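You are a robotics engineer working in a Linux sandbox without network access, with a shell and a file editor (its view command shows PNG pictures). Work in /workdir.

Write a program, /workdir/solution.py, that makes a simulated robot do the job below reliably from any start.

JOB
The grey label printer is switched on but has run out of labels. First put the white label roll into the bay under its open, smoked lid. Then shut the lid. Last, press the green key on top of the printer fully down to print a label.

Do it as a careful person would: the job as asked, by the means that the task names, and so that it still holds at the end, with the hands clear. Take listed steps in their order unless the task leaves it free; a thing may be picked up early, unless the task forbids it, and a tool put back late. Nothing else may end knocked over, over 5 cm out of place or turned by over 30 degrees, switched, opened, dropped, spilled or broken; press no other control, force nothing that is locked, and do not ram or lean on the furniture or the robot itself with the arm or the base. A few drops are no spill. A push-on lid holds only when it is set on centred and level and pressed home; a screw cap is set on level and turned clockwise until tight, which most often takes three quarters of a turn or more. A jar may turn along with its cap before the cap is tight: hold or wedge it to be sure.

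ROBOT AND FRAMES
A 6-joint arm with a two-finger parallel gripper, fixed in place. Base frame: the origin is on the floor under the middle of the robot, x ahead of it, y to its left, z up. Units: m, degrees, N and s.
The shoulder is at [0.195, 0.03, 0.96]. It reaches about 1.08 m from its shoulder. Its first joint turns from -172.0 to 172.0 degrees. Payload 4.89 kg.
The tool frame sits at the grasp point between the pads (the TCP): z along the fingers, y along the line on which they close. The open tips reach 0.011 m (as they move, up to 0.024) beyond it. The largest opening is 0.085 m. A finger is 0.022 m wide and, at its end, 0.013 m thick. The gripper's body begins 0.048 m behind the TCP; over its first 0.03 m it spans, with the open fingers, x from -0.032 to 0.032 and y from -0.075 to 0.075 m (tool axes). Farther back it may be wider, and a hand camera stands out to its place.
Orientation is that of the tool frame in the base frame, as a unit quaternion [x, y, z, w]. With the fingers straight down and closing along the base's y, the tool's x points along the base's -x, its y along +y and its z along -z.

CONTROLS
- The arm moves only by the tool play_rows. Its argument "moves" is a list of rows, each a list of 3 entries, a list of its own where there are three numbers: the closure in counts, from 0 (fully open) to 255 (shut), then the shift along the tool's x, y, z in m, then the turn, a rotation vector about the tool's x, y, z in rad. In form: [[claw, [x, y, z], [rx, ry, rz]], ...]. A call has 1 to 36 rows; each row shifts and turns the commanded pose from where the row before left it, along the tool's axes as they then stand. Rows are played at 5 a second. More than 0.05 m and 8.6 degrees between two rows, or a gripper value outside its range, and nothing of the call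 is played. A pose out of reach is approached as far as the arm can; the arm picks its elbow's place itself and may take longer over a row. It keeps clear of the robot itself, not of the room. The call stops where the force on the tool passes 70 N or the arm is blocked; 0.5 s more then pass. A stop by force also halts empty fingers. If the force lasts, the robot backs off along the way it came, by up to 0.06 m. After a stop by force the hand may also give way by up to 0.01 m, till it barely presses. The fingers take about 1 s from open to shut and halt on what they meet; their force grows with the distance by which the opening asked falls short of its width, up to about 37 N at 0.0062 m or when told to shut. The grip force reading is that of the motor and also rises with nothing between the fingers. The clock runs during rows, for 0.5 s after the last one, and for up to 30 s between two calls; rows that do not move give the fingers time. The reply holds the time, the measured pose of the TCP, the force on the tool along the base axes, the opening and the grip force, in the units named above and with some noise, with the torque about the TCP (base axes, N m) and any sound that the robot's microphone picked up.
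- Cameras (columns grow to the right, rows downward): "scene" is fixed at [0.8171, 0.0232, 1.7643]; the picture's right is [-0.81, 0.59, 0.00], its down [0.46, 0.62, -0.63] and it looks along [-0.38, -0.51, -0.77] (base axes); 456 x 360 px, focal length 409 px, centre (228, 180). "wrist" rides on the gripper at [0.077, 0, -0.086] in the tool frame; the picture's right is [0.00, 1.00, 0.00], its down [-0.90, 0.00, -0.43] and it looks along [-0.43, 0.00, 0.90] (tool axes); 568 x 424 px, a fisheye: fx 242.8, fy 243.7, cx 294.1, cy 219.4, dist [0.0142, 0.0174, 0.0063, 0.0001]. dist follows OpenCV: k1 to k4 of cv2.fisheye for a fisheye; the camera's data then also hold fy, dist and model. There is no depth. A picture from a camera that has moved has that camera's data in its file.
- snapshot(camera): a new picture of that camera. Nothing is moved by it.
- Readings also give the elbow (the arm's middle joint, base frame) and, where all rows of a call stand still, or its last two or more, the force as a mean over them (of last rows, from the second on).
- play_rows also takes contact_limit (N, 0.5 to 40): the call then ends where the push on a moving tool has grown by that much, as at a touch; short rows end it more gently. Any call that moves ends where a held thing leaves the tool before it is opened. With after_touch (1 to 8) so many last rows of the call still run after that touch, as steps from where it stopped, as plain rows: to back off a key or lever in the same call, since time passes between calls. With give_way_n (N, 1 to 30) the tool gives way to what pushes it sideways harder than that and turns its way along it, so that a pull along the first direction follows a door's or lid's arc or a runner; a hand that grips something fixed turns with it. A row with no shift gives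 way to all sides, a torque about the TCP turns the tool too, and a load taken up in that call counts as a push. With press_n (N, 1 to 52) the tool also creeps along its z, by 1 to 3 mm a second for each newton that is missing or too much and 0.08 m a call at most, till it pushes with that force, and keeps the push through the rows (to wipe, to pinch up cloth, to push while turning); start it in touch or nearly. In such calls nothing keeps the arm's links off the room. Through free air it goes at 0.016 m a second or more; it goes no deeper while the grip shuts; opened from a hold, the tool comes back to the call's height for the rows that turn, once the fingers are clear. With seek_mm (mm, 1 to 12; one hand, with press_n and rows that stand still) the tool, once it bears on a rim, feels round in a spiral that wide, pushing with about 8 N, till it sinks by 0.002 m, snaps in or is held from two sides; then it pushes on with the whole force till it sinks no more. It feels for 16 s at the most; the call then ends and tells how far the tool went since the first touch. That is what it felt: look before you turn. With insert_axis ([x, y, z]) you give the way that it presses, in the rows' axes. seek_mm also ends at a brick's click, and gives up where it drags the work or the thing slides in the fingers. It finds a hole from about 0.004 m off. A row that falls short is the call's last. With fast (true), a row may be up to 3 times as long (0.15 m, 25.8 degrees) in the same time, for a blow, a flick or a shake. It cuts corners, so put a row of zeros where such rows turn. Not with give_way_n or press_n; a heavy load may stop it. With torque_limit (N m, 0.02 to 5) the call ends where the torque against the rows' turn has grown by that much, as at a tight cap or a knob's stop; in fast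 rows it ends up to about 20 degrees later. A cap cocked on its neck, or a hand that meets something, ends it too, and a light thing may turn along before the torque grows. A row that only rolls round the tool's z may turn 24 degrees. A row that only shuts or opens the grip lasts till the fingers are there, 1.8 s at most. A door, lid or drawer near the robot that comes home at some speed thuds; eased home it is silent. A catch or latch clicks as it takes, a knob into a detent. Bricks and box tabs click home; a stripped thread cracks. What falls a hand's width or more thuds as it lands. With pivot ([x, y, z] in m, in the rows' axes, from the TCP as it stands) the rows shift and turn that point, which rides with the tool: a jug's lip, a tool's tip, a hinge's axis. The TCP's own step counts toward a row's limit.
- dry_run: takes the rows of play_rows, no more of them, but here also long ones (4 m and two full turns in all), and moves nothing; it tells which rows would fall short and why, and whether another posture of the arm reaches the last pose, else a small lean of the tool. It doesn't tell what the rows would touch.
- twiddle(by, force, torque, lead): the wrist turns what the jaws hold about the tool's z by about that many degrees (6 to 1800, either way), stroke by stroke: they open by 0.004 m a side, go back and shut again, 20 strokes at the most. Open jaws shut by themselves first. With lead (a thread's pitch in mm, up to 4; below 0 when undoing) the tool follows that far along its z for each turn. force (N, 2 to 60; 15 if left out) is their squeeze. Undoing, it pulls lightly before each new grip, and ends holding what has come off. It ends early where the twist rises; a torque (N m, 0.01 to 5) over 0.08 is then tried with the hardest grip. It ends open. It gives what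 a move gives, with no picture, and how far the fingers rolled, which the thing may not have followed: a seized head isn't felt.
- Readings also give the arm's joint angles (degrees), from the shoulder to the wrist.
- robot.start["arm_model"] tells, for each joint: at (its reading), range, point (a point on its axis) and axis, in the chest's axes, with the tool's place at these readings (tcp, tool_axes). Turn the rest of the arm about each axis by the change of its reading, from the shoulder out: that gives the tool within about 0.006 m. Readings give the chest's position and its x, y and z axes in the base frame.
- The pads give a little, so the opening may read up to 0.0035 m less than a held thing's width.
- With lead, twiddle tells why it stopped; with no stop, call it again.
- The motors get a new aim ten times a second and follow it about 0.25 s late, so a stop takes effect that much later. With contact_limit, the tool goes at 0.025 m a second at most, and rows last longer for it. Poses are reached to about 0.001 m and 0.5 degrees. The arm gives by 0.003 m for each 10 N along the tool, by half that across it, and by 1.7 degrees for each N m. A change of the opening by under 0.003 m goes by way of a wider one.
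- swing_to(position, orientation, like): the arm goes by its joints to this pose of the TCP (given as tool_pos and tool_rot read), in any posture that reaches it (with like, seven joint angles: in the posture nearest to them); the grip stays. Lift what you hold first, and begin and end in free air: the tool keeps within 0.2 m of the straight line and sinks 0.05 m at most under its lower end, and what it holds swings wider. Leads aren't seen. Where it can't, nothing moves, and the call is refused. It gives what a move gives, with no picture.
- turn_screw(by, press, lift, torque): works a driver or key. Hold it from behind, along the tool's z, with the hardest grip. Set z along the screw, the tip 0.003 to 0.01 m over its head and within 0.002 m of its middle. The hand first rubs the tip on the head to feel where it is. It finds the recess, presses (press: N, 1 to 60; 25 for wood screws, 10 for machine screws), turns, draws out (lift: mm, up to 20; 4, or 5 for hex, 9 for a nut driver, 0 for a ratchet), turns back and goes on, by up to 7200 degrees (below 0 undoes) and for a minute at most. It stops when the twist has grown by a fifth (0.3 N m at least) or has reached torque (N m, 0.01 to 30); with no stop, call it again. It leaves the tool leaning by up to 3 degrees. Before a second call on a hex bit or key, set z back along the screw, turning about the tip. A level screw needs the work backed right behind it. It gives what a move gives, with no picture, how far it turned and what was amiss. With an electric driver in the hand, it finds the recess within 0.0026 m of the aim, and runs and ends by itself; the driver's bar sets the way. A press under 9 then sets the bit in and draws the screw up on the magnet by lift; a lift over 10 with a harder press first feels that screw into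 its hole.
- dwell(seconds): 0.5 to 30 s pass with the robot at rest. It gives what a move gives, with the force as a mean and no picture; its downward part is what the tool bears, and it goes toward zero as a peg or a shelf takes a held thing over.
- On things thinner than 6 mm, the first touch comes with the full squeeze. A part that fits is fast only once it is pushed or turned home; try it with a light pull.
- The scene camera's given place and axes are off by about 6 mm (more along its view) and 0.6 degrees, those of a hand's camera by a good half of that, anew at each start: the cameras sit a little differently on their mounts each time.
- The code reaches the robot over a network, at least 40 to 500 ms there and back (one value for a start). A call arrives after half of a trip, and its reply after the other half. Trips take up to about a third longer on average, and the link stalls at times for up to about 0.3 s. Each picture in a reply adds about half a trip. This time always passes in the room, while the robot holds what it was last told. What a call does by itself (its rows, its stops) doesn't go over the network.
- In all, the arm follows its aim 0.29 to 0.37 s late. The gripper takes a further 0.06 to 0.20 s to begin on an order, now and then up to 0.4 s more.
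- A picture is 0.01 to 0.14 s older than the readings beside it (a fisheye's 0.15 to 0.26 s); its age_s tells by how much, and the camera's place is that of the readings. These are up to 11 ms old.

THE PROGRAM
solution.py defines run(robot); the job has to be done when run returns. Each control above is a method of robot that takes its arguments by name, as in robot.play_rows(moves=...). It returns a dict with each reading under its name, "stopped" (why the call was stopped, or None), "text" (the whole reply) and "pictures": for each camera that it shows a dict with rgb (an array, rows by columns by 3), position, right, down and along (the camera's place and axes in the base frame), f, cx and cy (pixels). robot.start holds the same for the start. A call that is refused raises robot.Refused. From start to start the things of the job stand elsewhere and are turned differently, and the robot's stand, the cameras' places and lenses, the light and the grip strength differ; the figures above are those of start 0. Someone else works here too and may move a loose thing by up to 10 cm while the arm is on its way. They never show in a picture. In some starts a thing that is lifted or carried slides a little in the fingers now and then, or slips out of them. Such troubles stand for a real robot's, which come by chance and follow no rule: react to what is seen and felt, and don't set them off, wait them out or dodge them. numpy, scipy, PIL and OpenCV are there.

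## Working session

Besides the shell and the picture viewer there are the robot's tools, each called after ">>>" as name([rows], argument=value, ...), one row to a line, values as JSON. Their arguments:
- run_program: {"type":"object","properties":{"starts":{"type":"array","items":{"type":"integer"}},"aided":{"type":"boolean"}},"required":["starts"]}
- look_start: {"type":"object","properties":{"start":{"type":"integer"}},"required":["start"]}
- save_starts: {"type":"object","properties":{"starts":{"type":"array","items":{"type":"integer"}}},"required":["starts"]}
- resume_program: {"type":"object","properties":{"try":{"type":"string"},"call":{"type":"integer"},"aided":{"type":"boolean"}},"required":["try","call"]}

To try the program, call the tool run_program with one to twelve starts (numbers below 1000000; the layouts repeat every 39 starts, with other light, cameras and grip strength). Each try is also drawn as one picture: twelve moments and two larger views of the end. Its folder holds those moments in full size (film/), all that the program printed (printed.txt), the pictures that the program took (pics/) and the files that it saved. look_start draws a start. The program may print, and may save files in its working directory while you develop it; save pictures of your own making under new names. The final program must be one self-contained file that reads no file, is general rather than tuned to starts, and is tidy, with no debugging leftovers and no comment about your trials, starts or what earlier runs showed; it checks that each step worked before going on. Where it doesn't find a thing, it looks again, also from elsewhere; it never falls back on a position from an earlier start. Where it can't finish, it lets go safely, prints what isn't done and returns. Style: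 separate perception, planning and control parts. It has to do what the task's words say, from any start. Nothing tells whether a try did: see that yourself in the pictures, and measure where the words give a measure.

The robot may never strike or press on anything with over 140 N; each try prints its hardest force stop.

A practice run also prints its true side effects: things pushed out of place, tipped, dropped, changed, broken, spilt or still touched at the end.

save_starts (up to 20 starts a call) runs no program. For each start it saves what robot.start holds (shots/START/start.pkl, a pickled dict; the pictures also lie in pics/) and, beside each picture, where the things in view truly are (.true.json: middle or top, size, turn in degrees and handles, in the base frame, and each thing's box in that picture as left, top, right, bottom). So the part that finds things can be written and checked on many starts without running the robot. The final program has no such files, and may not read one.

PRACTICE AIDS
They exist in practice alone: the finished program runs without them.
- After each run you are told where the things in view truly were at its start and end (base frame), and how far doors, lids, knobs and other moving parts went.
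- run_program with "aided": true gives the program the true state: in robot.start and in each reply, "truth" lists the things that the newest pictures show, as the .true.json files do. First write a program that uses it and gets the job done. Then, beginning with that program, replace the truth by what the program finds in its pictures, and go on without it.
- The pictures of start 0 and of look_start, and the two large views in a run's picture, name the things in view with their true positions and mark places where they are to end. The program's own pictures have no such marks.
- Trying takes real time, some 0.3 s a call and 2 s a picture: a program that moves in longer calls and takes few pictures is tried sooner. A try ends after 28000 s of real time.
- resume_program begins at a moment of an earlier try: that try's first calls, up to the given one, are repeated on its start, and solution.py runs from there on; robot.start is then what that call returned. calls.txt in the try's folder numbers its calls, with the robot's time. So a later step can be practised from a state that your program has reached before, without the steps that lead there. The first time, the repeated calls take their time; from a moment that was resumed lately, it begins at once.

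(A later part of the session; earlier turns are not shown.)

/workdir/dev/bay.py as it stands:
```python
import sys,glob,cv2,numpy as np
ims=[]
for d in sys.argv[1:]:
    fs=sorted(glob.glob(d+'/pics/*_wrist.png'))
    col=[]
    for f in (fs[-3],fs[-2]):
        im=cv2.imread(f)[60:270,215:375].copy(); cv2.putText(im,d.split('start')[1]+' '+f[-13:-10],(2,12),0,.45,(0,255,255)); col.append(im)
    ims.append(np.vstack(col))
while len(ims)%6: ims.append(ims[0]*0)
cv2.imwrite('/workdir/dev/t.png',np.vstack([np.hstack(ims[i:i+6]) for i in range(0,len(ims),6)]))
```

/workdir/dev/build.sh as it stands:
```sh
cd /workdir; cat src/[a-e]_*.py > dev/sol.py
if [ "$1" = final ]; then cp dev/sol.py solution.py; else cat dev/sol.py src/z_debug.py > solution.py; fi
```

View /workdir/dev/t.png

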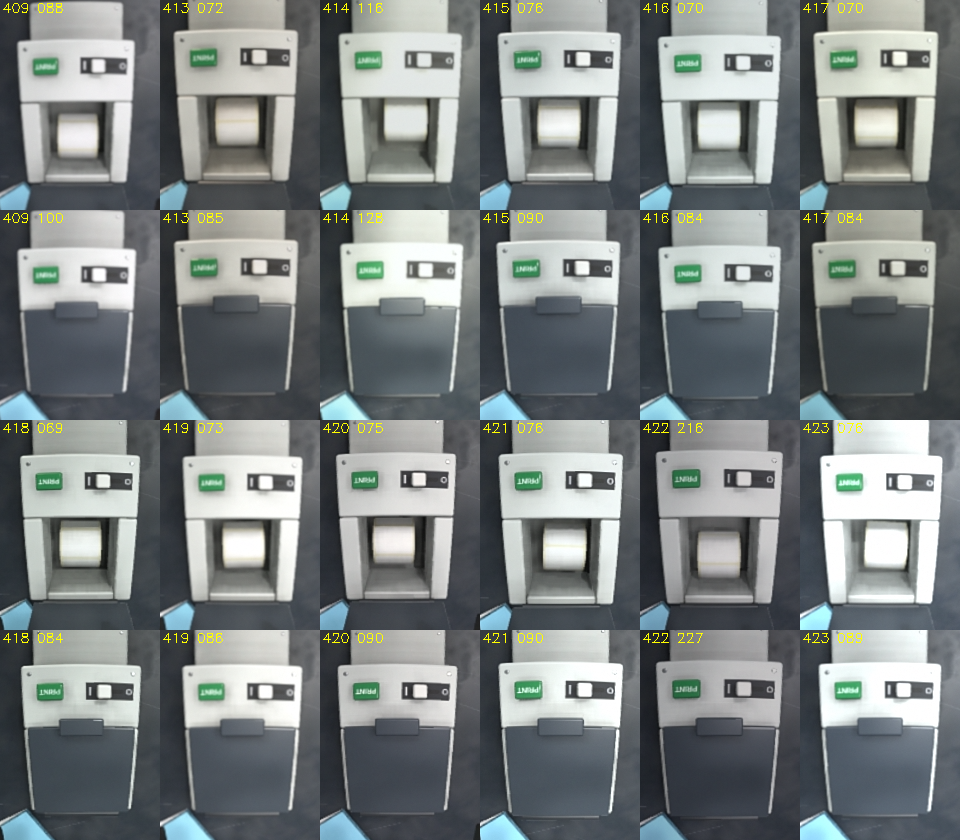

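>>> run_program(starts=[424,425,426,427,428,429,430,431,432,433,434,435])

```text
start 424: the program ran to its end; ended at 199 s after 82 calls; force stops 0; side effects: none; picture: runs/045_start424/film.png
truly, at the start (base frame, m): label roll middle [0.404, -0.388, 0.945], turned 96.0 degrees; roll bay top [0.414, -0.555, 0.932], turned -135.0 degrees; label printer lid middle [0.453, -0.594, 1.048], turned to 95.0 degrees (shut 0.0, open 105.0); print key middle [0.341, -0.522, 1.0], slid to -0.0 (shut 0.0, open 0.002); label printer switch middle [0.375, -0.488, 1.004], slid to 0.012 (shut 0.0, open 0.012); barcode reader switch middle [0.669, -0.396, 0.962], slid to 0.0 (shut 0.0, open 0.012); label printer middle [0.378, -0.52, 0.959], turned -135.0 degrees; barcode reader middle [0.69, -0.484, 0.961], turned -135.0 degrees
truly, at the end (base frame, m): label printer lid middle [0.416, -0.557, 1.003], turned to -0.0 degrees (shut 0.0, open 105.0); print key middle [0.341, -0.522, 1.0], slid to -0.0 (shut 0.0, open 0.002); label printer switch middle [0.375, -0.488, 1.004], slid to 0.012 (shut 0.0, open 0.012); label printer middle [0.378, -0.52, 0.959], turned -135.0 degrees; square sticky note pack middle [0.45, -0.721, 0.925], turned -102.0 degrees; pen cap middle [0.607, -0.771, 1.049], turned 6.0 degrees; pen cap middle [0.627, -0.751, 1.049], turned -41.0 degrees; pen cap middle [0.666, -0.712, 1.049], turned -135.0 degrees; pen cap middle [0.567, -0.81, 1.049], turned 100.0 degrees; square sticky note pack middle [0.355, -0.804, 0.925], turned -156.0 degrees; gel pen middle [0.627, -0.751, 0.991], turned -41.0 degrees; gel pen middle [0.607, -0.771, 0.991], turned 6.0 degrees; gel pen middle [0.666, -0.711, 0.991], turned -135.0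 degrees; gel pen middle [0.567, -0.81, 0.991], turned 100.0 degrees; barcode reader switch middle [0.669, -0.396, 0.962], slid to 0.0 (shut 0.0, open 0.012); barcode reader middle [0.69, -0.484, 0.961], turned -135.0 degrees
truly, parts that move: label printer lid turns from 0 (shut) to 105 (open) degrees: 95 at the start, -0 to 95 on the way, -0 at the end; print key slides from 0 (shut) to 2 (open) mm: -0 at the start, -0 to 2 on the way, -0 at the end; label printer switch slides from 0 (shut) to 12 (open) mm: 12 at the start, 12 to 12 on the way, 12 at the end; barcode reader switch slides from 0 (shut) to 12 (open) mm: 0 at the start, 0 to 0 on the way, 0 at the end
Done.

start 425: the program ran to its end; ended at 174 s after 80 calls; force stops 0; side effects: none; picture: runs/045_start425/film.png
truly, at the start (base frame, m): label roll middle [0.471, -0.304, 0.945], turned 112.0 degrees; label printer lid middle [0.488, -0.629, 1.048], turned to 95.0 degrees (shut 0.0, open 105.0); print key middle [0.376, -0.557, 1.0], slid to -0.0 (shut 0.0, open 0.002)
truly, at the end (base frame, m): label printer lid middle [0.452, -0.593, 1.003], turned to -0.0 degrees (shut 0.0, open 105.0); print key middle [0.376, -0.557, 1.0], slid to -0.0 (shut 0.0, open 0.002); label printer switch middle [0.41, -0.523, 1.004], slid to 0.012 (shut 0.0, open 0.012); label printer middle [0.414, -0.555, 0.959], turned -135.0 degrees; square sticky note pack middle [0.485, -0.756, 0.925], turned -102.0 degrees; square sticky note pack middle [0.39, -0.839, 0.925], turned -156.0 degrees; gel pen middle [0.662, -0.786, 0.991], turned -41.0 degrees; gel pen middle [0.642, -0.806, 0.991], turned 6.0 degrees; gel pen middle [0.702, -0.747, 0.991], turned -135.0 degrees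; gel pen middle [0.603, -0.846, 0.991], turned 100.0 degrees; barcode reader switch middle [0.704, -0.431, 0.962], slid to 0.0 (shut 0.0, open 0.012); barcode reader middle [0.725, -0.52, 0.961], turned -135.0 degrees; gel pen middle [0.704, -0.789, 0.991], turned -166.0 degrees; gel pen middle [0.645, -0.848, 0.991], turned -25.0 degrees; gel pen middle [0.724, -0.769, 0.991], turned 147.0 degrees; gel pen middle [0.625, -0.868, 0.991], turned 22.0 degrees
truly, parts that move: label printer lid turns from 0 (shut) to 105 (open) degrees: 95 at the start, -0 to 95 on the way, -0 at the end; print key slides from 0 (shut) to 2 (open) mm: -0 at the start, -0 to 2 on the way, -0 at the end; label printer switch slides from 0 (shut) to 12 (open) mm: 12 at the start, 12 to 12 on the way, 12 at the end; barcode reader switch slides from 0 (shut) to 12 (open) mm: 0 at the start, 0 to 0 on the way, 0 at the end; kitchen scale tare button slides from 0 (shut) to 2 (open) mm: -0 at the start, -0 to -0 on the way, -0 at the end
Done.

start 426: the program ran to its end; ended at 167 s after 88 calls; force stops 0; side effects: none; picture: runs/045_start426/film.png
truly, at the start (base frame, m): label roll middle [0.528, -0.428, 0.945], turned 3.0 degrees; label printer lid middle [0.488, -0.629, 1.048], turned to 95.0 degrees (shut 0.0, open 105.0); print key middle [0.376, -0.557, 1.0], slid to -0.0 (shut 0.0, open 0.002)
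truly, at the end (base frame, m): label printer lid middle [0.452, -0.593, 1.003], turned to -0.0 degrees (shut 0.0, open 105.0); print key middle [0.376, -0.557, 1.0], slid to -0.0 (shut 0.0, open 0.002); label printer switch middle [0.41, -0.523, 1.004], slid to 0.012 (shut 0.0, open 0.012); label printer middle [0.414, -0.555, 0.959], turned -135.0 degrees; square sticky note pack middle [0.485, -0.756, 0.925], turned -102.0 degrees; pen cap middle [0.643, -0.806, 1.049], turned 6.0 degrees; pen cap middle [0.662, -0.786, 1.049], turned -41.0 degrees; pen cap middle [0.701, -0.747, 1.049], turned -135.0 degrees; pen cap middle [0.603, -0.845, 1.049], turned 100.0 degrees; square sticky note pack middle [0.39, -0.839, 0.925], turned -156.0 degrees; gel pen middle [0.662, -0.786, 0.991], turned -41.0 degrees; gel pen middle [0.642, -0.806, 0.991], turned 6.0 degrees; gel pen middle [0.702, -0.747, 0.991], turned -135.0 degrees; gel pen middle [0.603, -0.846, 0.991], turned 100.0 degrees; barcode reader switch middle [0.704, -0.431, 0.962], slid to 0.0 (shut 0.0, open 0.012); barcode reader middle [0.725, -0.52, 0.961], turned -135.0 degrees
truly, parts that move: label printer lid turns from 0 (shut) to 105 (open) degrees: 95 at the start, -0 to 95 on the way, -0 at the end; print key slides from 0 (shut) to 2 (open) mm: -0 at the start, -0 to 2 on the way, -0 at the end; label printer switch slides from 0 (shut) to 12 (open) mm: 12 at the start, 12 to 12 on the way, 12 at the end; barcode reader switch slides from 0 (shut) to 12 (open) mm: 0 at the start, 0 to 0 on the way, 0 at the end; kitchen scale tare button slides from 0 (shut) to 2 (open) mm: -0 at the start, -0 to -0 on the way, -0 at the end
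Done.

start 427: the program ran to its end; ended at 170 s after 77 calls; force stops 0; side effects: none; picture: runs/045_start427/film.png
truly, at the start (base frame, m): label roll middle [0.66, -0.193, 0.945], turned 51.0 degrees; label printer lid middle [0.488, -0.629, 1.048], turned to 95.0 degrees (shut 0.0, open 105.0); print key middle [0.376, -0.557, 1.0], slid to -0.0 (shut 0.0, open 0.002)
truly, at the end (base frame, m): label printer lid middle [0.452, -0.592, 1.003], turned to -0.0 degrees (shut 0.0, open 105.0); print key middle [0.377, -0.557, 1.0], slid to -0.0 (shut 0.0, open 0.002); label printer switch middle [0.41, -0.523, 1.004], slid to 0.012 (shut 0.0, open 0.012); label printer middle [0.414, -0.555, 0.959], turned -135.0 degrees; square sticky note pack middle [0.485, -0.756, 0.925], turned -102.0 degrees; pen cap middle [0.643, -0.806, 1.049], turned 6.0 degrees; pen cap middle [0.662, -0.786, 1.049], turned -41.0 degrees; pen cap middle [0.701, -0.747, 1.049], turned -135.0 degrees; pen cap middle [0.603, -0.845, 1.049], turned 100.0 degrees; square sticky note pack middle [0.39, -0.839, 0.925], turned -156.0 degrees; gel pen middle [0.662, -0.786, 0.991], turned -41.0 degrees; gel pen middle [0.642, -0.806, 0.991], turned 6.0 degrees; gel pen middle [0.702, -0.747, 0.991], turned -135.0 degrees; pen cap middle [0.645, -0.849, 1.049], turned -25.0 degrees; gel pen middle [0.603, -0.846, 0.991], turned 100.0 degrees; pen cap middle [0.626, -0.868, 1.049], turned 22.0 degrees
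truly, parts that move: label printer lid turns from 0 (shut) to 105 (open) degrees: 95 at the start, -0 to 95.1 on the way, -0 at the end; print key slides from 0 (shut) to 2 (open) mm: -0 at the start, -0 to 2 on the way, -0 at the end; label printer switch slides from 0 (shut) to 12 (open) mm: 12 at the start, 12 to 12 on the way, 12 at the end; barcode reader switch slides from 0 (shut) to 12 (open) mm: 0 at the start, 0 to 0 on the way, 0 at the end; kitchen scale tare button slides from 0 (shut) to 2 (open) mm: -0 at the start, -0 to -0 on the way, -0 at the end
Done.

start 428: the program ran to its end; ended at 221 s after 89 calls; force stops 0; side effects: none; picture: runs/045_start428/film.png
truly, at the start (base frame, m): label roll middle [0.685, -0.578, 0.945], turned 162.0 degrees; label printer lid middle [0.559, -0.629, 1.048], turned to 95.0 degrees (shut 0.0, open 105.0); print key middle [0.447, -0.557, 1.0], slid to -0.0 (shut 0.0, open 0.002)
truly, at the end (base frame, m): label printer lid middle [0.522, -0.593, 1.003], turned to -0.0 degrees (shut 0.0, open 105.0); print key middle [0.447, -0.557, 1.0], slid to -0.0 (shut 0.0, open 0.002); label printer switch middle [0.481, -0.523, 1.004], slid to 0.012 (shut 0.0, open 0.012); label printer middle [0.484, -0.555, 0.959], turned -135.0 degrees; square sticky note pack middle [0.556, -0.756, 0.925], turned -102.0 degrees; square sticky note pack middle [0.461, -0.839, 0.925], turned -156.0 degrees; gel pen middle [0.733, -0.786, 0.991], turned -41.0 degrees; gel pen middle [0.713, -0.806, 0.991], turned 6.0 degrees; gel pen middle [0.772, -0.747, 0.991], turned -135.0 degrees; gel pen middle [0.673, -0.846, 0.991], turned 100.0 degrees; barcode reader switch middle [0.775, -0.431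, 0.962], slid to 0.0 (shut 0.0, open 0.012); barcode reader middle [0.796, -0.52, 0.961], turned -135.0 degrees; gel pen middle [0.775, -0.789, 0.991], turned -166.0 degrees; gel pen middle [0.716, -0.848, 0.991], turned -25.0 degrees; gel pen middle [0.795, -0.769, 0.991], turned 147.0 degrees; gel pen middle [0.696, -0.868, 0.991], turned 22.0 degrees
truly, parts that move: label printer lid turns from 0 (shut) to 105 (open) degrees: 95 at the start, -0 to 95.1 on the way, -0 at the end; print key slides from 0 (shut) to 2 (open) mm: -0 at the start, -0 to 2 on the way, -0 at the end; label printer switch slides from 0 (shut) to 12 (open) mm: 12 at the start, 12 to 12 on the way, 12 at the end; barcode reader switch slides from 0 (shut) to 12 (open) mm: 0 at the start, 0 to 0 on the way, 0 at the end
Done.

start 429: the program ran to its end; ended at 185 s after 81 calls; force stops 0; side effects: none; picture: runs/045_start429/film.png
truly, at the start (base frame, m): label roll middle [0.771, -0.34, 0.945], turned -163.0 degrees; label printer lid middle [0.559, -0.629, 1.048], turned to 95.0 degrees (shut 0.0, open 105.0); print key middle [0.447, -0.557, 1.0], slid to -0.0 (shut 0.0, open 0.002)
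truly, at the end (base frame, m): label printer lid middle [0.522, -0.593, 1.003], turned to -0.0 degrees (shut 0.0, open 105.0); print key middle [0.447, -0.557, 1.0], slid to -0.0 (shut 0.0, open 0.002); label printer switch middle [0.481, -0.523, 1.004], slid to 0.012 (shut 0.0, open 0.012); label printer middle [0.484, -0.555, 0.959], turned -135.0 degrees; square sticky note pack middle [0.556, -0.756, 0.925], turned -102.0 degrees; pen cap middle [0.713, -0.806, 1.049], turned 6.0 degrees; pen cap middle [0.733, -0.787, 1.049], turned -41.0 degrees; pen cap middle [0.772, -0.747, 1.049], turned -135.0 degrees; pen cap middle [0.673, -0.845, 1.049], turned 100.0 degrees; square sticky note pack middle [0.461, -0.839, 0.925], turned -156.0 degrees; gel pen middle [0.733, -0.786, 0.991], turned -41.0 degrees; gel pen middle [0.713, -0.806, 0.991], turned 6.0 degrees; gel pen middle [0.772, -0.747, 0.991], turned -135.0 degrees; gel pen middle [0.673, -0.846, 0.991], turned 100.0 degrees; pen cap middle [0.696, -0.868, 1.049], turned 22.0 degrees; barcode reader switch middle [0.775, -0.431, 0.962], slid to 0.0 (shut 0.0, open 0.012)
truly, parts that move: label printer lid turns from 0 (shut) to 105 (open) degrees: 95 at the start, -0 to 95 on the way, -0 at the end; print key slides from 0 (shut) to 2 (open) mm: -0 at the start, -0 to 2 on the way, -0 at the end; label printer switch slides from 0 (shut) to 12 (open) mm: 12 at the start, 12 to 12 on the way, 12 at the end; barcode reader switch slides from 0 (shut) to 12 (open) mm: 0 at the start, 0 to 0 on the way, 0 at the end; kitchen scale tare button slides from 0 (shut) to 2 (open) mm: -0 at the start, -0 to -0 on the way, -0 at the end
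Done.

start 430: the program ran to its end; ended at 165 s after 82 calls; force stops 0; side effects: none; picture: runs/045_start430/film.png
truly, at the start (base frame, m): label roll middle [0.71, -0.348, 0.945], turned 87.0 degrees; label printer lid middle [0.559, -0.629, 1.048], turned to 95.0 degrees (shut 0.0, open 105.0); print key middle [0.447, -0.557, 1.0], slid to -0.0 (shut 0.0, open 0.002)
truly, at the end (base frame, m): label printer lid middle [0.522, -0.593, 1.003], turned to -0.0 degrees (shut 0.0, open 105.0); print key middle [0.447, -0.557, 1.0], slid to -0.0 (shut 0.0, open 0.002); label printer switch middle [0.481, -0.523, 1.004], slid to 0.012 (shut 0.0, open 0.012); label printer middle [0.484, -0.555, 0.959], turned -135.0 degrees; square sticky note pack middle [0.556, -0.756, 0.925], turned -102.0 degrees; pen cap middle [0.713, -0.806, 1.049], turned 6.0 degrees; pen cap middle [0.733, -0.786, 1.049], turned -41.0 degrees; pen cap middle [0.772, -0.747, 1.049], turned -135.0 degrees; pen cap middle [0.673, -0.845, 1.049], turned 100.0 degrees; square sticky note pack middle [0.461, -0.839, 0.925], turned -156.0 degrees; gel pen middle [0.733, -0.786, 0.991], turned -41.0 degrees; gel pen middle [0.713, -0.806, 0.991], turned 6.0 degrees; pen cap middle [0.755, -0.809, 1.049], turned -119.0 degrees; pen cap middle [0.736, -0.829, 1.049], turned -72.0 degrees; pen cap middle [0.775, -0.789, 1.049], turned -166.0 degrees; gel pen middle [0.772, -0.747, 0.991], turned -135.0 degrees
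truly, parts that move: label printer lid turns from 0 (shut) to 105 (open) degrees: 95 at the start, -0 to 95 on the way, -0 at the end; print key slides from 0 (shut) to 2 (open) mm: -0 at the start, -0 to 2 on the way, -0 at the end; label printer switch slides from 0 (shut) to 12 (open) mm: 12 at the start, 12 to 12 on the way, 12 at the end; barcode reader switch slides from 0 (shut) to 12 (open) mm: 0 at the start, 0 to 0 on the way, 0 at the end; kitchen scale tare button slides from 0 (shut) to 2 (open) mm: -0 at the start, -0 to -0 on the way, -0 at the end
Done.

start 431: the program ran to its end; ended at 185 s after 89 calls; force stops 0; side effects: none; picture: runs/045_start431/film.png
truly, at the start (base frame, m): label roll middle [0.442, -0.279, 0.945], turned -64.0 degrees; roll bay top [0.449, -0.52, 0.932], turned -135.0 degrees; label printer lid middle [0.488, -0.559, 1.048], turned to 95.0 degrees (shut 0.0, open 105.0); print key middle [0.376, -0.486, 1.0], slid to -0.0 (shut 0.0, open 0.002); label printer switch middle [0.41, -0.452, 1.004], slid to 0.012 (shut 0.0, open 0.012); label printer middle [0.414, -0.484, 0.959], turned -135.0 degrees; barcode reader switch middle [0.704, -0.36, 0.962], slid to 0.0 (shut 0.0, open 0.012)
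truly, at the end (base frame, m): label printer lid middle [0.452, -0.522, 1.003], turned to -0.0 degrees (shut 0.0, open 105.0); print key middle [0.376, -0.486, 1.0], slid to -0.0 (shut 0.0, open 0.002); label printer switch middle [0.41, -0.452, 1.004], slid to 0.012 (shut 0.0, open 0.012); label printer middle [0.414, -0.484, 0.959], turned -135.0 degrees; square sticky note pack middle [0.485, -0.685, 0.925], turned -102.0 degrees; pen cap middle [0.643, -0.735, 1.049], turned 6.0 degrees; pen cap middle [0.662, -0.716, 1.049], turned -41.0 degrees; pen cap middle [0.701, -0.676, 1.049], turned -135.0 degrees; pen cap middle [0.603, -0.775, 1.049], turned 100.0 degrees; square sticky note pack middle [0.39, -0.768, 0.925], turned -156.0 degrees; gel pen middle [0.662, -0.715, 0.991], turned -41.0 degrees; gel pen middle [0.642, -0.735, 0.991], turned 6.0 degrees; pen cap middle [0.684, -0.738, 1.049], turned -119.0 degrees; pen cap middle [0.665, -0.758, 1.049], turned -72.0 degrees; pen cap middle [0.704, -0.718, 1.049], turned -166.0 degrees; gel pen middle [0.702, -0.676, 0.991], turned -135.0 degrees
truly, parts that move: label printer lid turns from 0 (shut) to 105 (open) degrees: 95 at the start, -0 to 95 on the way, -0 at the end; print key slides from 0 (shut) to 2 (open) mm: -0 at the start, -0 to 2 on the way, -0 at the end; label printer switch slides from 0 (shut) to 12 (open) mm: 12 at the start, 12 to 12 on the way, 12 at the end; barcode reader switch slides from 0 (shut) to 12 (open) mm: 0 at the start, 0 to 0 on the way, 0 at the end; kitchen scale tare button slides from 0 (shut) to 2 (open) mm: -0 at the start, -0 to -0 on the way, -0 at the end
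Done.

start 432: the program ran to its end; ended at 151 s after 78 calls; force stops 0; side effects: none; picture: runs/045_start432/film.png
truly, at the start (base frame, m): label roll middle [0.464, -0.365, 0.945], turned -165.0 degrees; label printer lid middle [0.523, -0.594, 1.048], turned to 95.0 degrees (shut 0.0, open 105.0); print key middle [0.412, -0.522, 1.0], slid to -0.0 (shut 0.0, open 0.002); label printer switch middle [0.446, -0.488, 1.004], slid to 0.012 (shut 0.0, open 0.012)
truly, at the end (base frame, m): label printer lid middle [0.487, -0.557, 1.003], turned to -0.0 degrees (shut 0.0, open 105.0); print key middle [0.412, -0.522, 1.0], slid to -0.0 (shut 0.0, open 0.002); label printer switch middle [0.446, -0.488, 1.004], slid to 0.012 (shut 0.0, open 0.012); label printer middle [0.449, -0.52, 0.959], turned -135.0 degrees; square sticky note pack middle [0.521, -0.721, 0.925], turned -102.0 degrees; square sticky note pack middle [0.425, -0.804, 0.925], turned -156.0 degrees; gel pen middle [0.697, -0.751, 0.991], turned -41.0 degrees; gel pen middle [0.678, -0.771, 0.991], turned 6.0 degrees; gel pen middle [0.737, -0.711, 0.991], turned -135.0 degrees; gel pen middle [0.638, -0.81, 0.991], turned 100.0 degrees; barcode reader switch middle [0.74, -0.396, 0.962], slid to 0.0 (shut 0.0, open 0.012); barcode reader middle [0.76, -0.484, 0.961], turned -135.0 degrees; gel pen middle [0.74, -0.754, 0.991], turned -166.0 degrees; gel pen middle [0.68, -0.813, 0.991], turned -25.0 degrees; gel pen middle [0.76, -0.734, 0.991], turned 147.0 degrees; gel pen middle [0.661, -0.833, 0.991], turned 22.0 degrees
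truly, parts that move: label printer lid turns from 0 (shut) to 105 (open) degrees: 95 at the start, -0 to 95 on the way, -0 at the end; print key slides from 0 (shut) to 2 (open) mm: -0 at the start, -0 to 2 on the way, -0 at the end; label printer switch slides from 0 (shut) to 12 (open) mm: 12 at the start, 12 to 12 on the way, 12 at the end; barcode reader switch slides from 0 (shut) to 12 (open) mm: 0 at the start, 0 to 0 on the way, 0 at the end
Done.

start 433: the program ran to its end; ended at 192 s after 80 calls; force stops 0; side effects: none; picture: runs/045_start433/film.png
truly, at the start (base frame, m): label roll middle [0.639, -0.227, 0.945], turned -175.0 degrees; label printer lid middle [0.488, -0.559, 1.048], turned to 95.0 degrees (shut 0.0, open 105.0); print key middle [0.376, -0.486, 1.0], slid to -0.0 (shut 0.0, open 0.002); label printer switch middle [0.41, -0.453, 1.004], slid to 0.012 (shut 0.0, open 0.012)
truly, at the end (base frame, m): label printer lid middle [0.451, -0.522, 1.003], turned to -0.0 degrees (shut 0.0, open 105.0); print key middle [0.376, -0.486, 1.0], slid to -0.0 (shut 0.0, open 0.002); label printer switch middle [0.41, -0.453, 1.004], slid to 0.012 (shut 0.0, open 0.012); label printer middle [0.414, -0.484, 0.959], turned -135.0 degrees; square sticky note pack middle [0.485, -0.685, 0.925], turned -102.0 degrees; pen cap middle [0.662, -0.716, 1.049], turned -41.0 degrees; square sticky note pack middle [0.39, -0.768, 0.925], turned -156.0 degrees; gel pen middle [0.662, -0.716, 0.991], turned -41.0 degrees; gel pen middle [0.642, -0.735, 0.991], turned 6.0 degrees; gel pen middle [0.701, -0.676, 0.991], turned -135.0 degrees; gel pen middle [0.602, -0.775, 0.991], turned 100.0 degrees; barcode reader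 switch middle [0.704, -0.361, 0.962], slid to 0.0 (shut 0.0, open 0.012); barcode reader middle [0.725, -0.449, 0.961], turned -135.0 degrees; gel pen middle [0.704, -0.718, 0.991], turned -166.0 degrees; gel pen middle [0.645, -0.778, 0.991], turned -25.0 degrees; gel pen middle [0.724, -0.699, 0.991], turned 147.0 degrees
truly, parts that move: label printer lid turns from 0 (shut) to 105 (open) degrees: 95 at the start, -0 to 95 on the way, -0 at the end; print key slides from 0 (shut) to 2 (open) mm: -0 at the start, -0 to 2 on the way, -0 at the end; label printer switch slides from 0 (shut) to 12 (open) mm: 12 at the start, 12 to 12 on the way, 12 at the end; barcode reader switch slides from 0 (shut) to 12 (open) mm: 0 at the start, 0 to 0 on the way, 0 at the end; kitchen scale tare button slides from 0 (shut) to 2 (open) mm: -0 at the start, -0 to -0 on the way, -0 at the end
Done.

start 434: the program ran to its end; ended at 281 s after 143 calls; force stops 0; side effects: none; picture: runs/045_start434/film.png
truly, at the start (base frame, m): label roll middle [0.51, -0.254, 0.945], turned -130.0 degrees; roll bay top [0.449, -0.59, 0.932], turned -135.0 degrees; label printer lid middle [0.488, -0.629, 1.048], turned to 95.0 degrees (shut 0.0, open 105.0); print key middle [0.376, -0.557, 1.0], slid to -0.0 (shut 0.0, open 0.002); label printer switch middle [0.41, -0.523, 1.004], slid to 0.012 (shut 0.0, open 0.012)
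truly, at the end (base frame, m): label printer lid middle [0.451, -0.593, 1.003], turned to -0.0 degrees (shut 0.0, open 105.0); print key middle [0.376, -0.557, 1.0], slid to -0.0 (shut 0.0, open 0.002); label printer switch middle [0.41, -0.523, 1.004], slid to 0.012 (shut 0.0, open 0.012); label printer middle [0.414, -0.555, 0.959], turned -135.0 degrees; square sticky note pack middle [0.485, -0.756, 0.925], turned -102.0 degrees; square sticky note pack middle [0.39, -0.839, 0.925], turned -156.0 degrees; gel pen middle [0.662, -0.786, 0.991], turned -41.0 degrees; gel pen middle [0.642, -0.806, 0.991], turned 6.0 degrees; gel pen middle [0.702, -0.747, 0.991], turned -135.0 degrees; gel pen middle [0.603, -0.846, 0.991], turned 100.0 degrees; barcode reader switch middle [0.704, -0.431, 0.962], slid to 0.0 (shut 0.0, open 0.012); barcode reader middle [0.725, -0.52, 0.961], turned -135.0 degrees; gel pen middle [0.704, -0.789, 0.991], turned -166.0 degrees; gel pen middle [0.645, -0.848, 0.991], turned -25.0 degrees; gel pen middle [0.724, -0.769, 0.991], turned 147.0 degrees; gel pen middle [0.625, -0.868, 0.991], turned 22.0 degrees
truly, parts that move: label printer lid turns from 0 (shut) to 105 (open) degrees: 95 at the start, -0 to 95.1 on the way, -0 at the end; print key slides from 0 (shut) to 2 (open) mm: -0 at the start, -0 to 2 on the way, -0 at the end; label printer switch slides from 0 (shut) to 12 (open) mm: 12 at the start, 12 to 12 on the way, 12 at the end; barcode reader switch slides from 0 (shut) to 12 (open) mm: 0 at the start, 0 to 0 on the way, 0 at the end; kitchen scale tare button slides from 0 (shut) to 2 (open) mm: -0 at the start, -0 to -0 on the way, -0 at the end; top drawer unit drawer slides from 0 (shut) to 445 (open) mm: 0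 at the start, 0 to 0 on the way, 0 at the end
Setback: the roll slipped out of the fingers.
Setback: the roll slipped out of the fingers.
Done.

start 435: the program ran to its end; ended at 178 s after 78 calls; force stops 0; side effects: none; picture: runs/045_start435/film.png
truly, at the start (base frame, m): label roll middle [0.685, -0.397, 0.945], turned 4.0 degrees; label printer lid middle [0.594, -0.594, 1.048], turned to 95.0 degrees (shut 0.0, open 105.0); print key middle [0.482, -0.522, 1.0], slid to -0.0 (shut 0.0, open 0.002)
truly, at the end (base frame, m): label printer lid middle [0.558, -0.557, 1.003], turned to -0.0 degrees (shut 0.0, open 105.0); print key middle [0.482, -0.522, 1.0], slid to -0.0 (shut 0.0, open 0.002); label printer switch middle [0.516, -0.488, 1.004], slid to 0.012 (shut 0.0, open 0.012); label printer middle [0.52, -0.52, 0.959], turned -135.0 degrees; square sticky note pack middle [0.591, -0.721, 0.925], turned -102.0 degrees; pen cap middle [0.709, -0.81, 1.049], turned 100.0 degrees; square sticky note pack middle [0.496, -0.804, 0.925], turned -156.0 degrees; gel pen middle [0.768, -0.751, 0.991], turned -41.0 degrees; gel pen middle [0.748, -0.771, 0.991], turned 6.0 degrees; gel pen middle [0.808, -0.711, 0.991], turned -135.0 degrees; gel pen middle [0.709, -0.81, 0.991], turned 100.0 degrees; barcode reader switch middle [0.81, -0.396, 0.962], slid to 0.0 (shut 0.0, open 0.012); barcode reader middle [0.831, -0.484, 0.961], turned -135.0 degrees; gel pen middle [0.81, -0.754, 0.991], turned -166.0 degrees; gel pen middle [0.751, -0.813, 0.991], turned -25.0 degrees; gel pen middle [0.83, -0.734, 0.991], turned 147.0 degrees
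truly, parts that move: label printer lid turns from 0 (shut) to 105 (open) degrees: 95 at the start, -0 to 95 on the way, -0 at the end; print key slides from 0 (shut) to 2 (open) mm: -0 at the start, -0 to 2 on the way, -0 at the end; label printer switch slides from 0 (shut) to 12 (open) mm: 12 at the start, 12 to 12 on the way, 12 at the end; barcode reader switch slides from 0 (shut) to 12 (open) mm: 0 at the start, 0 to 0 on the way, 0 at the end; kitchen scale tare button slides from 0 (shut) to 2 (open) mm: -0 at the start, -0 to -0 on the way, -0 at the end
Done.
```

```bash
cd /workdir && python3 dev/bay.py runs/045_*; for d in runs/044_* runs/045_*; do echo "$d: $(grep -c 'REFU' $d/trace.txt) refu, $(grep -c 'swing_lid' $d/trace.txt) lid, $(grep -c lay_down $d/trace.txt) lay; $(grep 'calibrate' $d/trace.txt | cut -c1-24 | tr '\n' ' ') $(grep "press_n" $d/trace.txt | sed 's/.*err//' | tr '\n' '|' | cut -c1-150)"; done
```

```text
runs/044_start409: 0 refu, 1 lid, 0 lay; calibrate -> fit 1.00 n1   [ 0.4  0.  -5.4] F[0.3 1.5 8.7] gap0.0  click |
runs/044_start413: 0 refu, 1 lid, 0 lay; calibrate -> fit 0.99 n1   [-0.5 -0.9 -5.5] F[ 0.2  1.4 10.4] gap0.0  click |
runs/044_start414: 0 refu, 1 lid, 0 lay; calibrate -> fit 0.99 n1   [-1.2  0.2 -5.7] F[-0.8  1.6 11. ] gap0.0  click |
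runs/044_start415: 0 refu, 1 lid, 0 lay; calibrate -> fit 0.99 n1   [-0.2 -1.  -6.1] F[ 0.1  0.9 10.8] gap0.0  click |
runs/044_start416: 0 refu, 1 lid, 0 lay; calibrate -> fit 0.99 n1   [-0.1  0.  -6.4] F[-0.4  0.4  9.2] gap0.1  click |
runs/044_start417: 0 refu, 1 lid, 0 lay; calibrate -> fit 0.99 n1   [-1.   0.2 -6.3] F[-0.1  3.8 11.6] gap0.1  click |
runs/044_start418: 0 refu, 1 lid, 0 lay; calibrate -> fit 0.99 n1   [ 0.4 -0.5 -6.6] F[-0.3  0.9  9.6] gap0.0  click |
runs/044_start419: 0 refu, 1 lid, 0 lay; calibrate -> fit 0.99 n1   [-0.5  0.3 -5.1] F[-0.2  2.2 11.1] gap0.0  click |
runs/044_start420: 0 refu, 1 lid, 0 lay; calibrate -> fit 1.00 n1   [ 0.1 -0.2 -5.9] F[-1.1  1.6 10.1] gap0.0  click |
runs/044_start421: 0 refu, 1 lid, 0 lay; calibrate -> fit 1.00 n1   [-0.7 -0.8 -5.9] F[-0.4  0.5 10.9] gap0.0  click |
runs/044_start422: 0 refu, 1 lid, 0 lay; calibrate -> fit 1.00 n1   [ 0.4  0.1 -5.9] F[-1.   0.9 10. ] gap0.2  click |
runs/044_start423: 0 refu, 1 lid, 0 lay; calibrate -> fit 0.99 n1   [ 0.2 -0.7 -5.8] F[-0.1  2.3  9.4] gap0.0  click |
runs/045_start424: 0 refu, 1 lid, 0 lay; calibrate -> fit 0.99 n1   [ 0.7 -0.  -5.1] F[-0.2  0.8  8.6] gap0.2  click |
runs/045_start425: 0 refu, 1 lid, 0 lay; calibrate -> fit 1.00 n1   [ 0.3 -0.3 -6.3] F[ 0.1  1.4 10.7] gap0.2  click |
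runs/045_start426: 0 refu, 1 lid, 0 lay; calibrate -> fit 0.99 n1   [ 0.3 -0.3 -5.7] F[ 0.1 -0.2  8.4] gap0.0  click |
runs/045_start427: 0 refu, 1 lid, 0 lay; calibrate -> fit 1.00 n1   [-0.1  1.1 -6.6] F[-0.1  1.3 10.5] gap0.1  click |
runs/045_start428: 0 refu, 1 lid, 0 lay; calibrate -> fit 1.00 n1   [-0.9  0.5 -5.5] F[-0.2  1.1 10.3] gap0.0  click |
runs/045_start429: 0 refu, 1 lid, 0 lay; calibrate -> fit 0.99 n1   [-0.8  0.2 -6.3] F[-0.1  1.  10.9] gap0.0  click |
runs/045_start430: 0 refu, 1 lid, 0 lay; calibrate -> fit 1.00 n1   [-0.1  0.4 -5.2] F[-0.8  2.2 10.8] gap0.0  click |
runs/045_start431: 0 refu, 1 lid, 0 lay; calibrate -> fit 0.99 n1   [-0.7 -0.1 -6.6] F[-0.9  1.5  8.4] gap0.0  click |
runs/045_start432: 0 refu, 1 lid, 0 lay; calibrate -> fit 0.98 n1   [-0.7  0.7 -5.8] F[0.2 0.5 9. ] gap0.0  click |
runs/045_start433: 0 refu, 1 lid, 0 lay; calibrate -> fit 0.99 n1   [-0.1 -0.9 -5.4] F[0.  0.5 8.2] gap0.0  click |
runs/045_start434: 0 refu, 1 lid, 0 lay; calibrate -> fit 0.99 n1   [-0.2 -0.6 -6. ] F[0.2 1.  9.3] gap0.0  click |
runs/045_start435: 0 refu, 1 lid, 0 lay; calibrate -> fit 1.00 n1   [-0.2 -0.7 -6. ] F[-0.8  2.7 10.6] gap0.0  click |
```

View /workdir/dev/t.png

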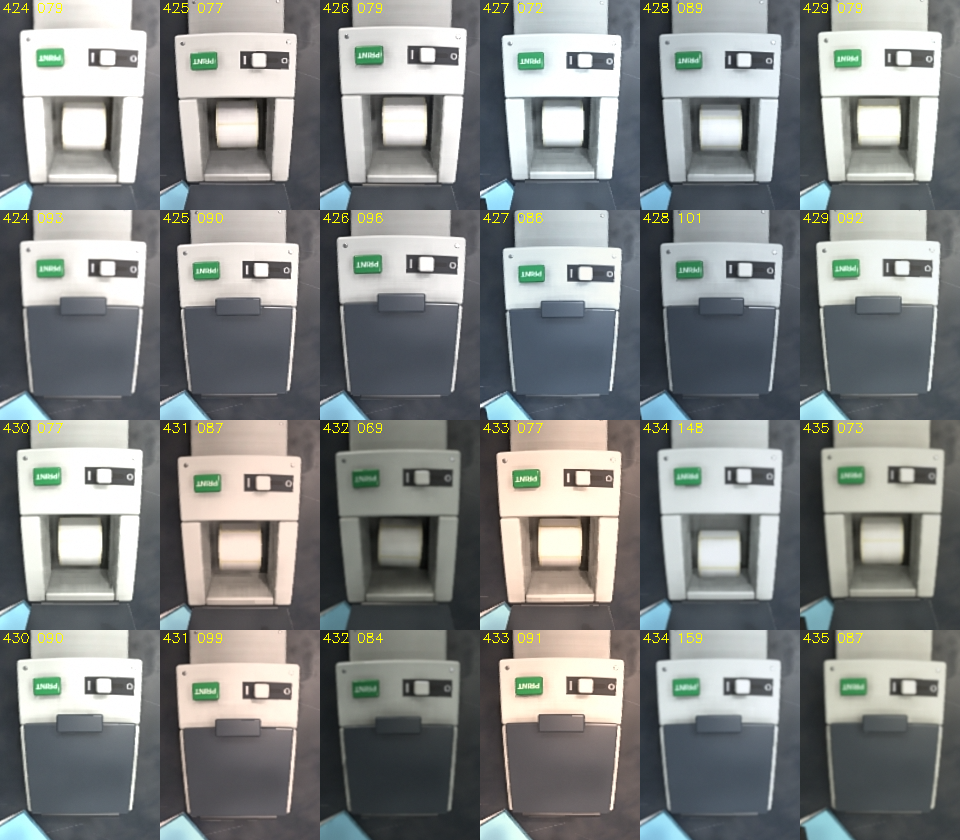

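```bash
cd /workdir && sh dev/build.sh final && wc -l solution.py && awk 'length>100' solution.py | wc -l && grep -n -i "debug\|trial\|start [0-9]\|truth\|open(\|pickle\|TODO\|earlier run" solution.py; python3 -m pyflakes solution.py 2>&1 | head; python3 - <<'EOF'
import ast,re
src=open('/workdir/solution.py').read()
t=ast.parse(src)
names=set()
for n in ast.walk(t):
    if isinstance(n,(ast.FunctionDef,ast.ClassDef)): names.add(n.name)
    if isinstance(n,ast.Name) and isinstance(n.ctx,ast.Store) and n.id.isupper(): names.add(n.id)
for n in sorted(names):
    if len(re.findall(r'\b'+n+r'\b',src))<2 and not n.startswith('__'): print('unused',n)
EOF
tail -5 solution.py; grep -n "print(" solution.py; md5sum solution.py
```

```text
1571 solution.py
0
python3.13: No module named pyflakes
unused run
             ('press the print key', job.press_key, 3)]
    while steps and job.attempt(*steps[0][1:]):
        steps.pop(0)
    job.finish()
    print('Not done: ' + '; '.join(step[0] for step in steps) + '.' if steps else 'Done.')
1526:                print(f'Setback: {setback}.')
1571:    print('Not done: ' + '; '.join(step[0] for step in steps) + '.' if steps else 'Done.')
4a7ba3559fc791313ba8d962aaaad572  solution.py
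```

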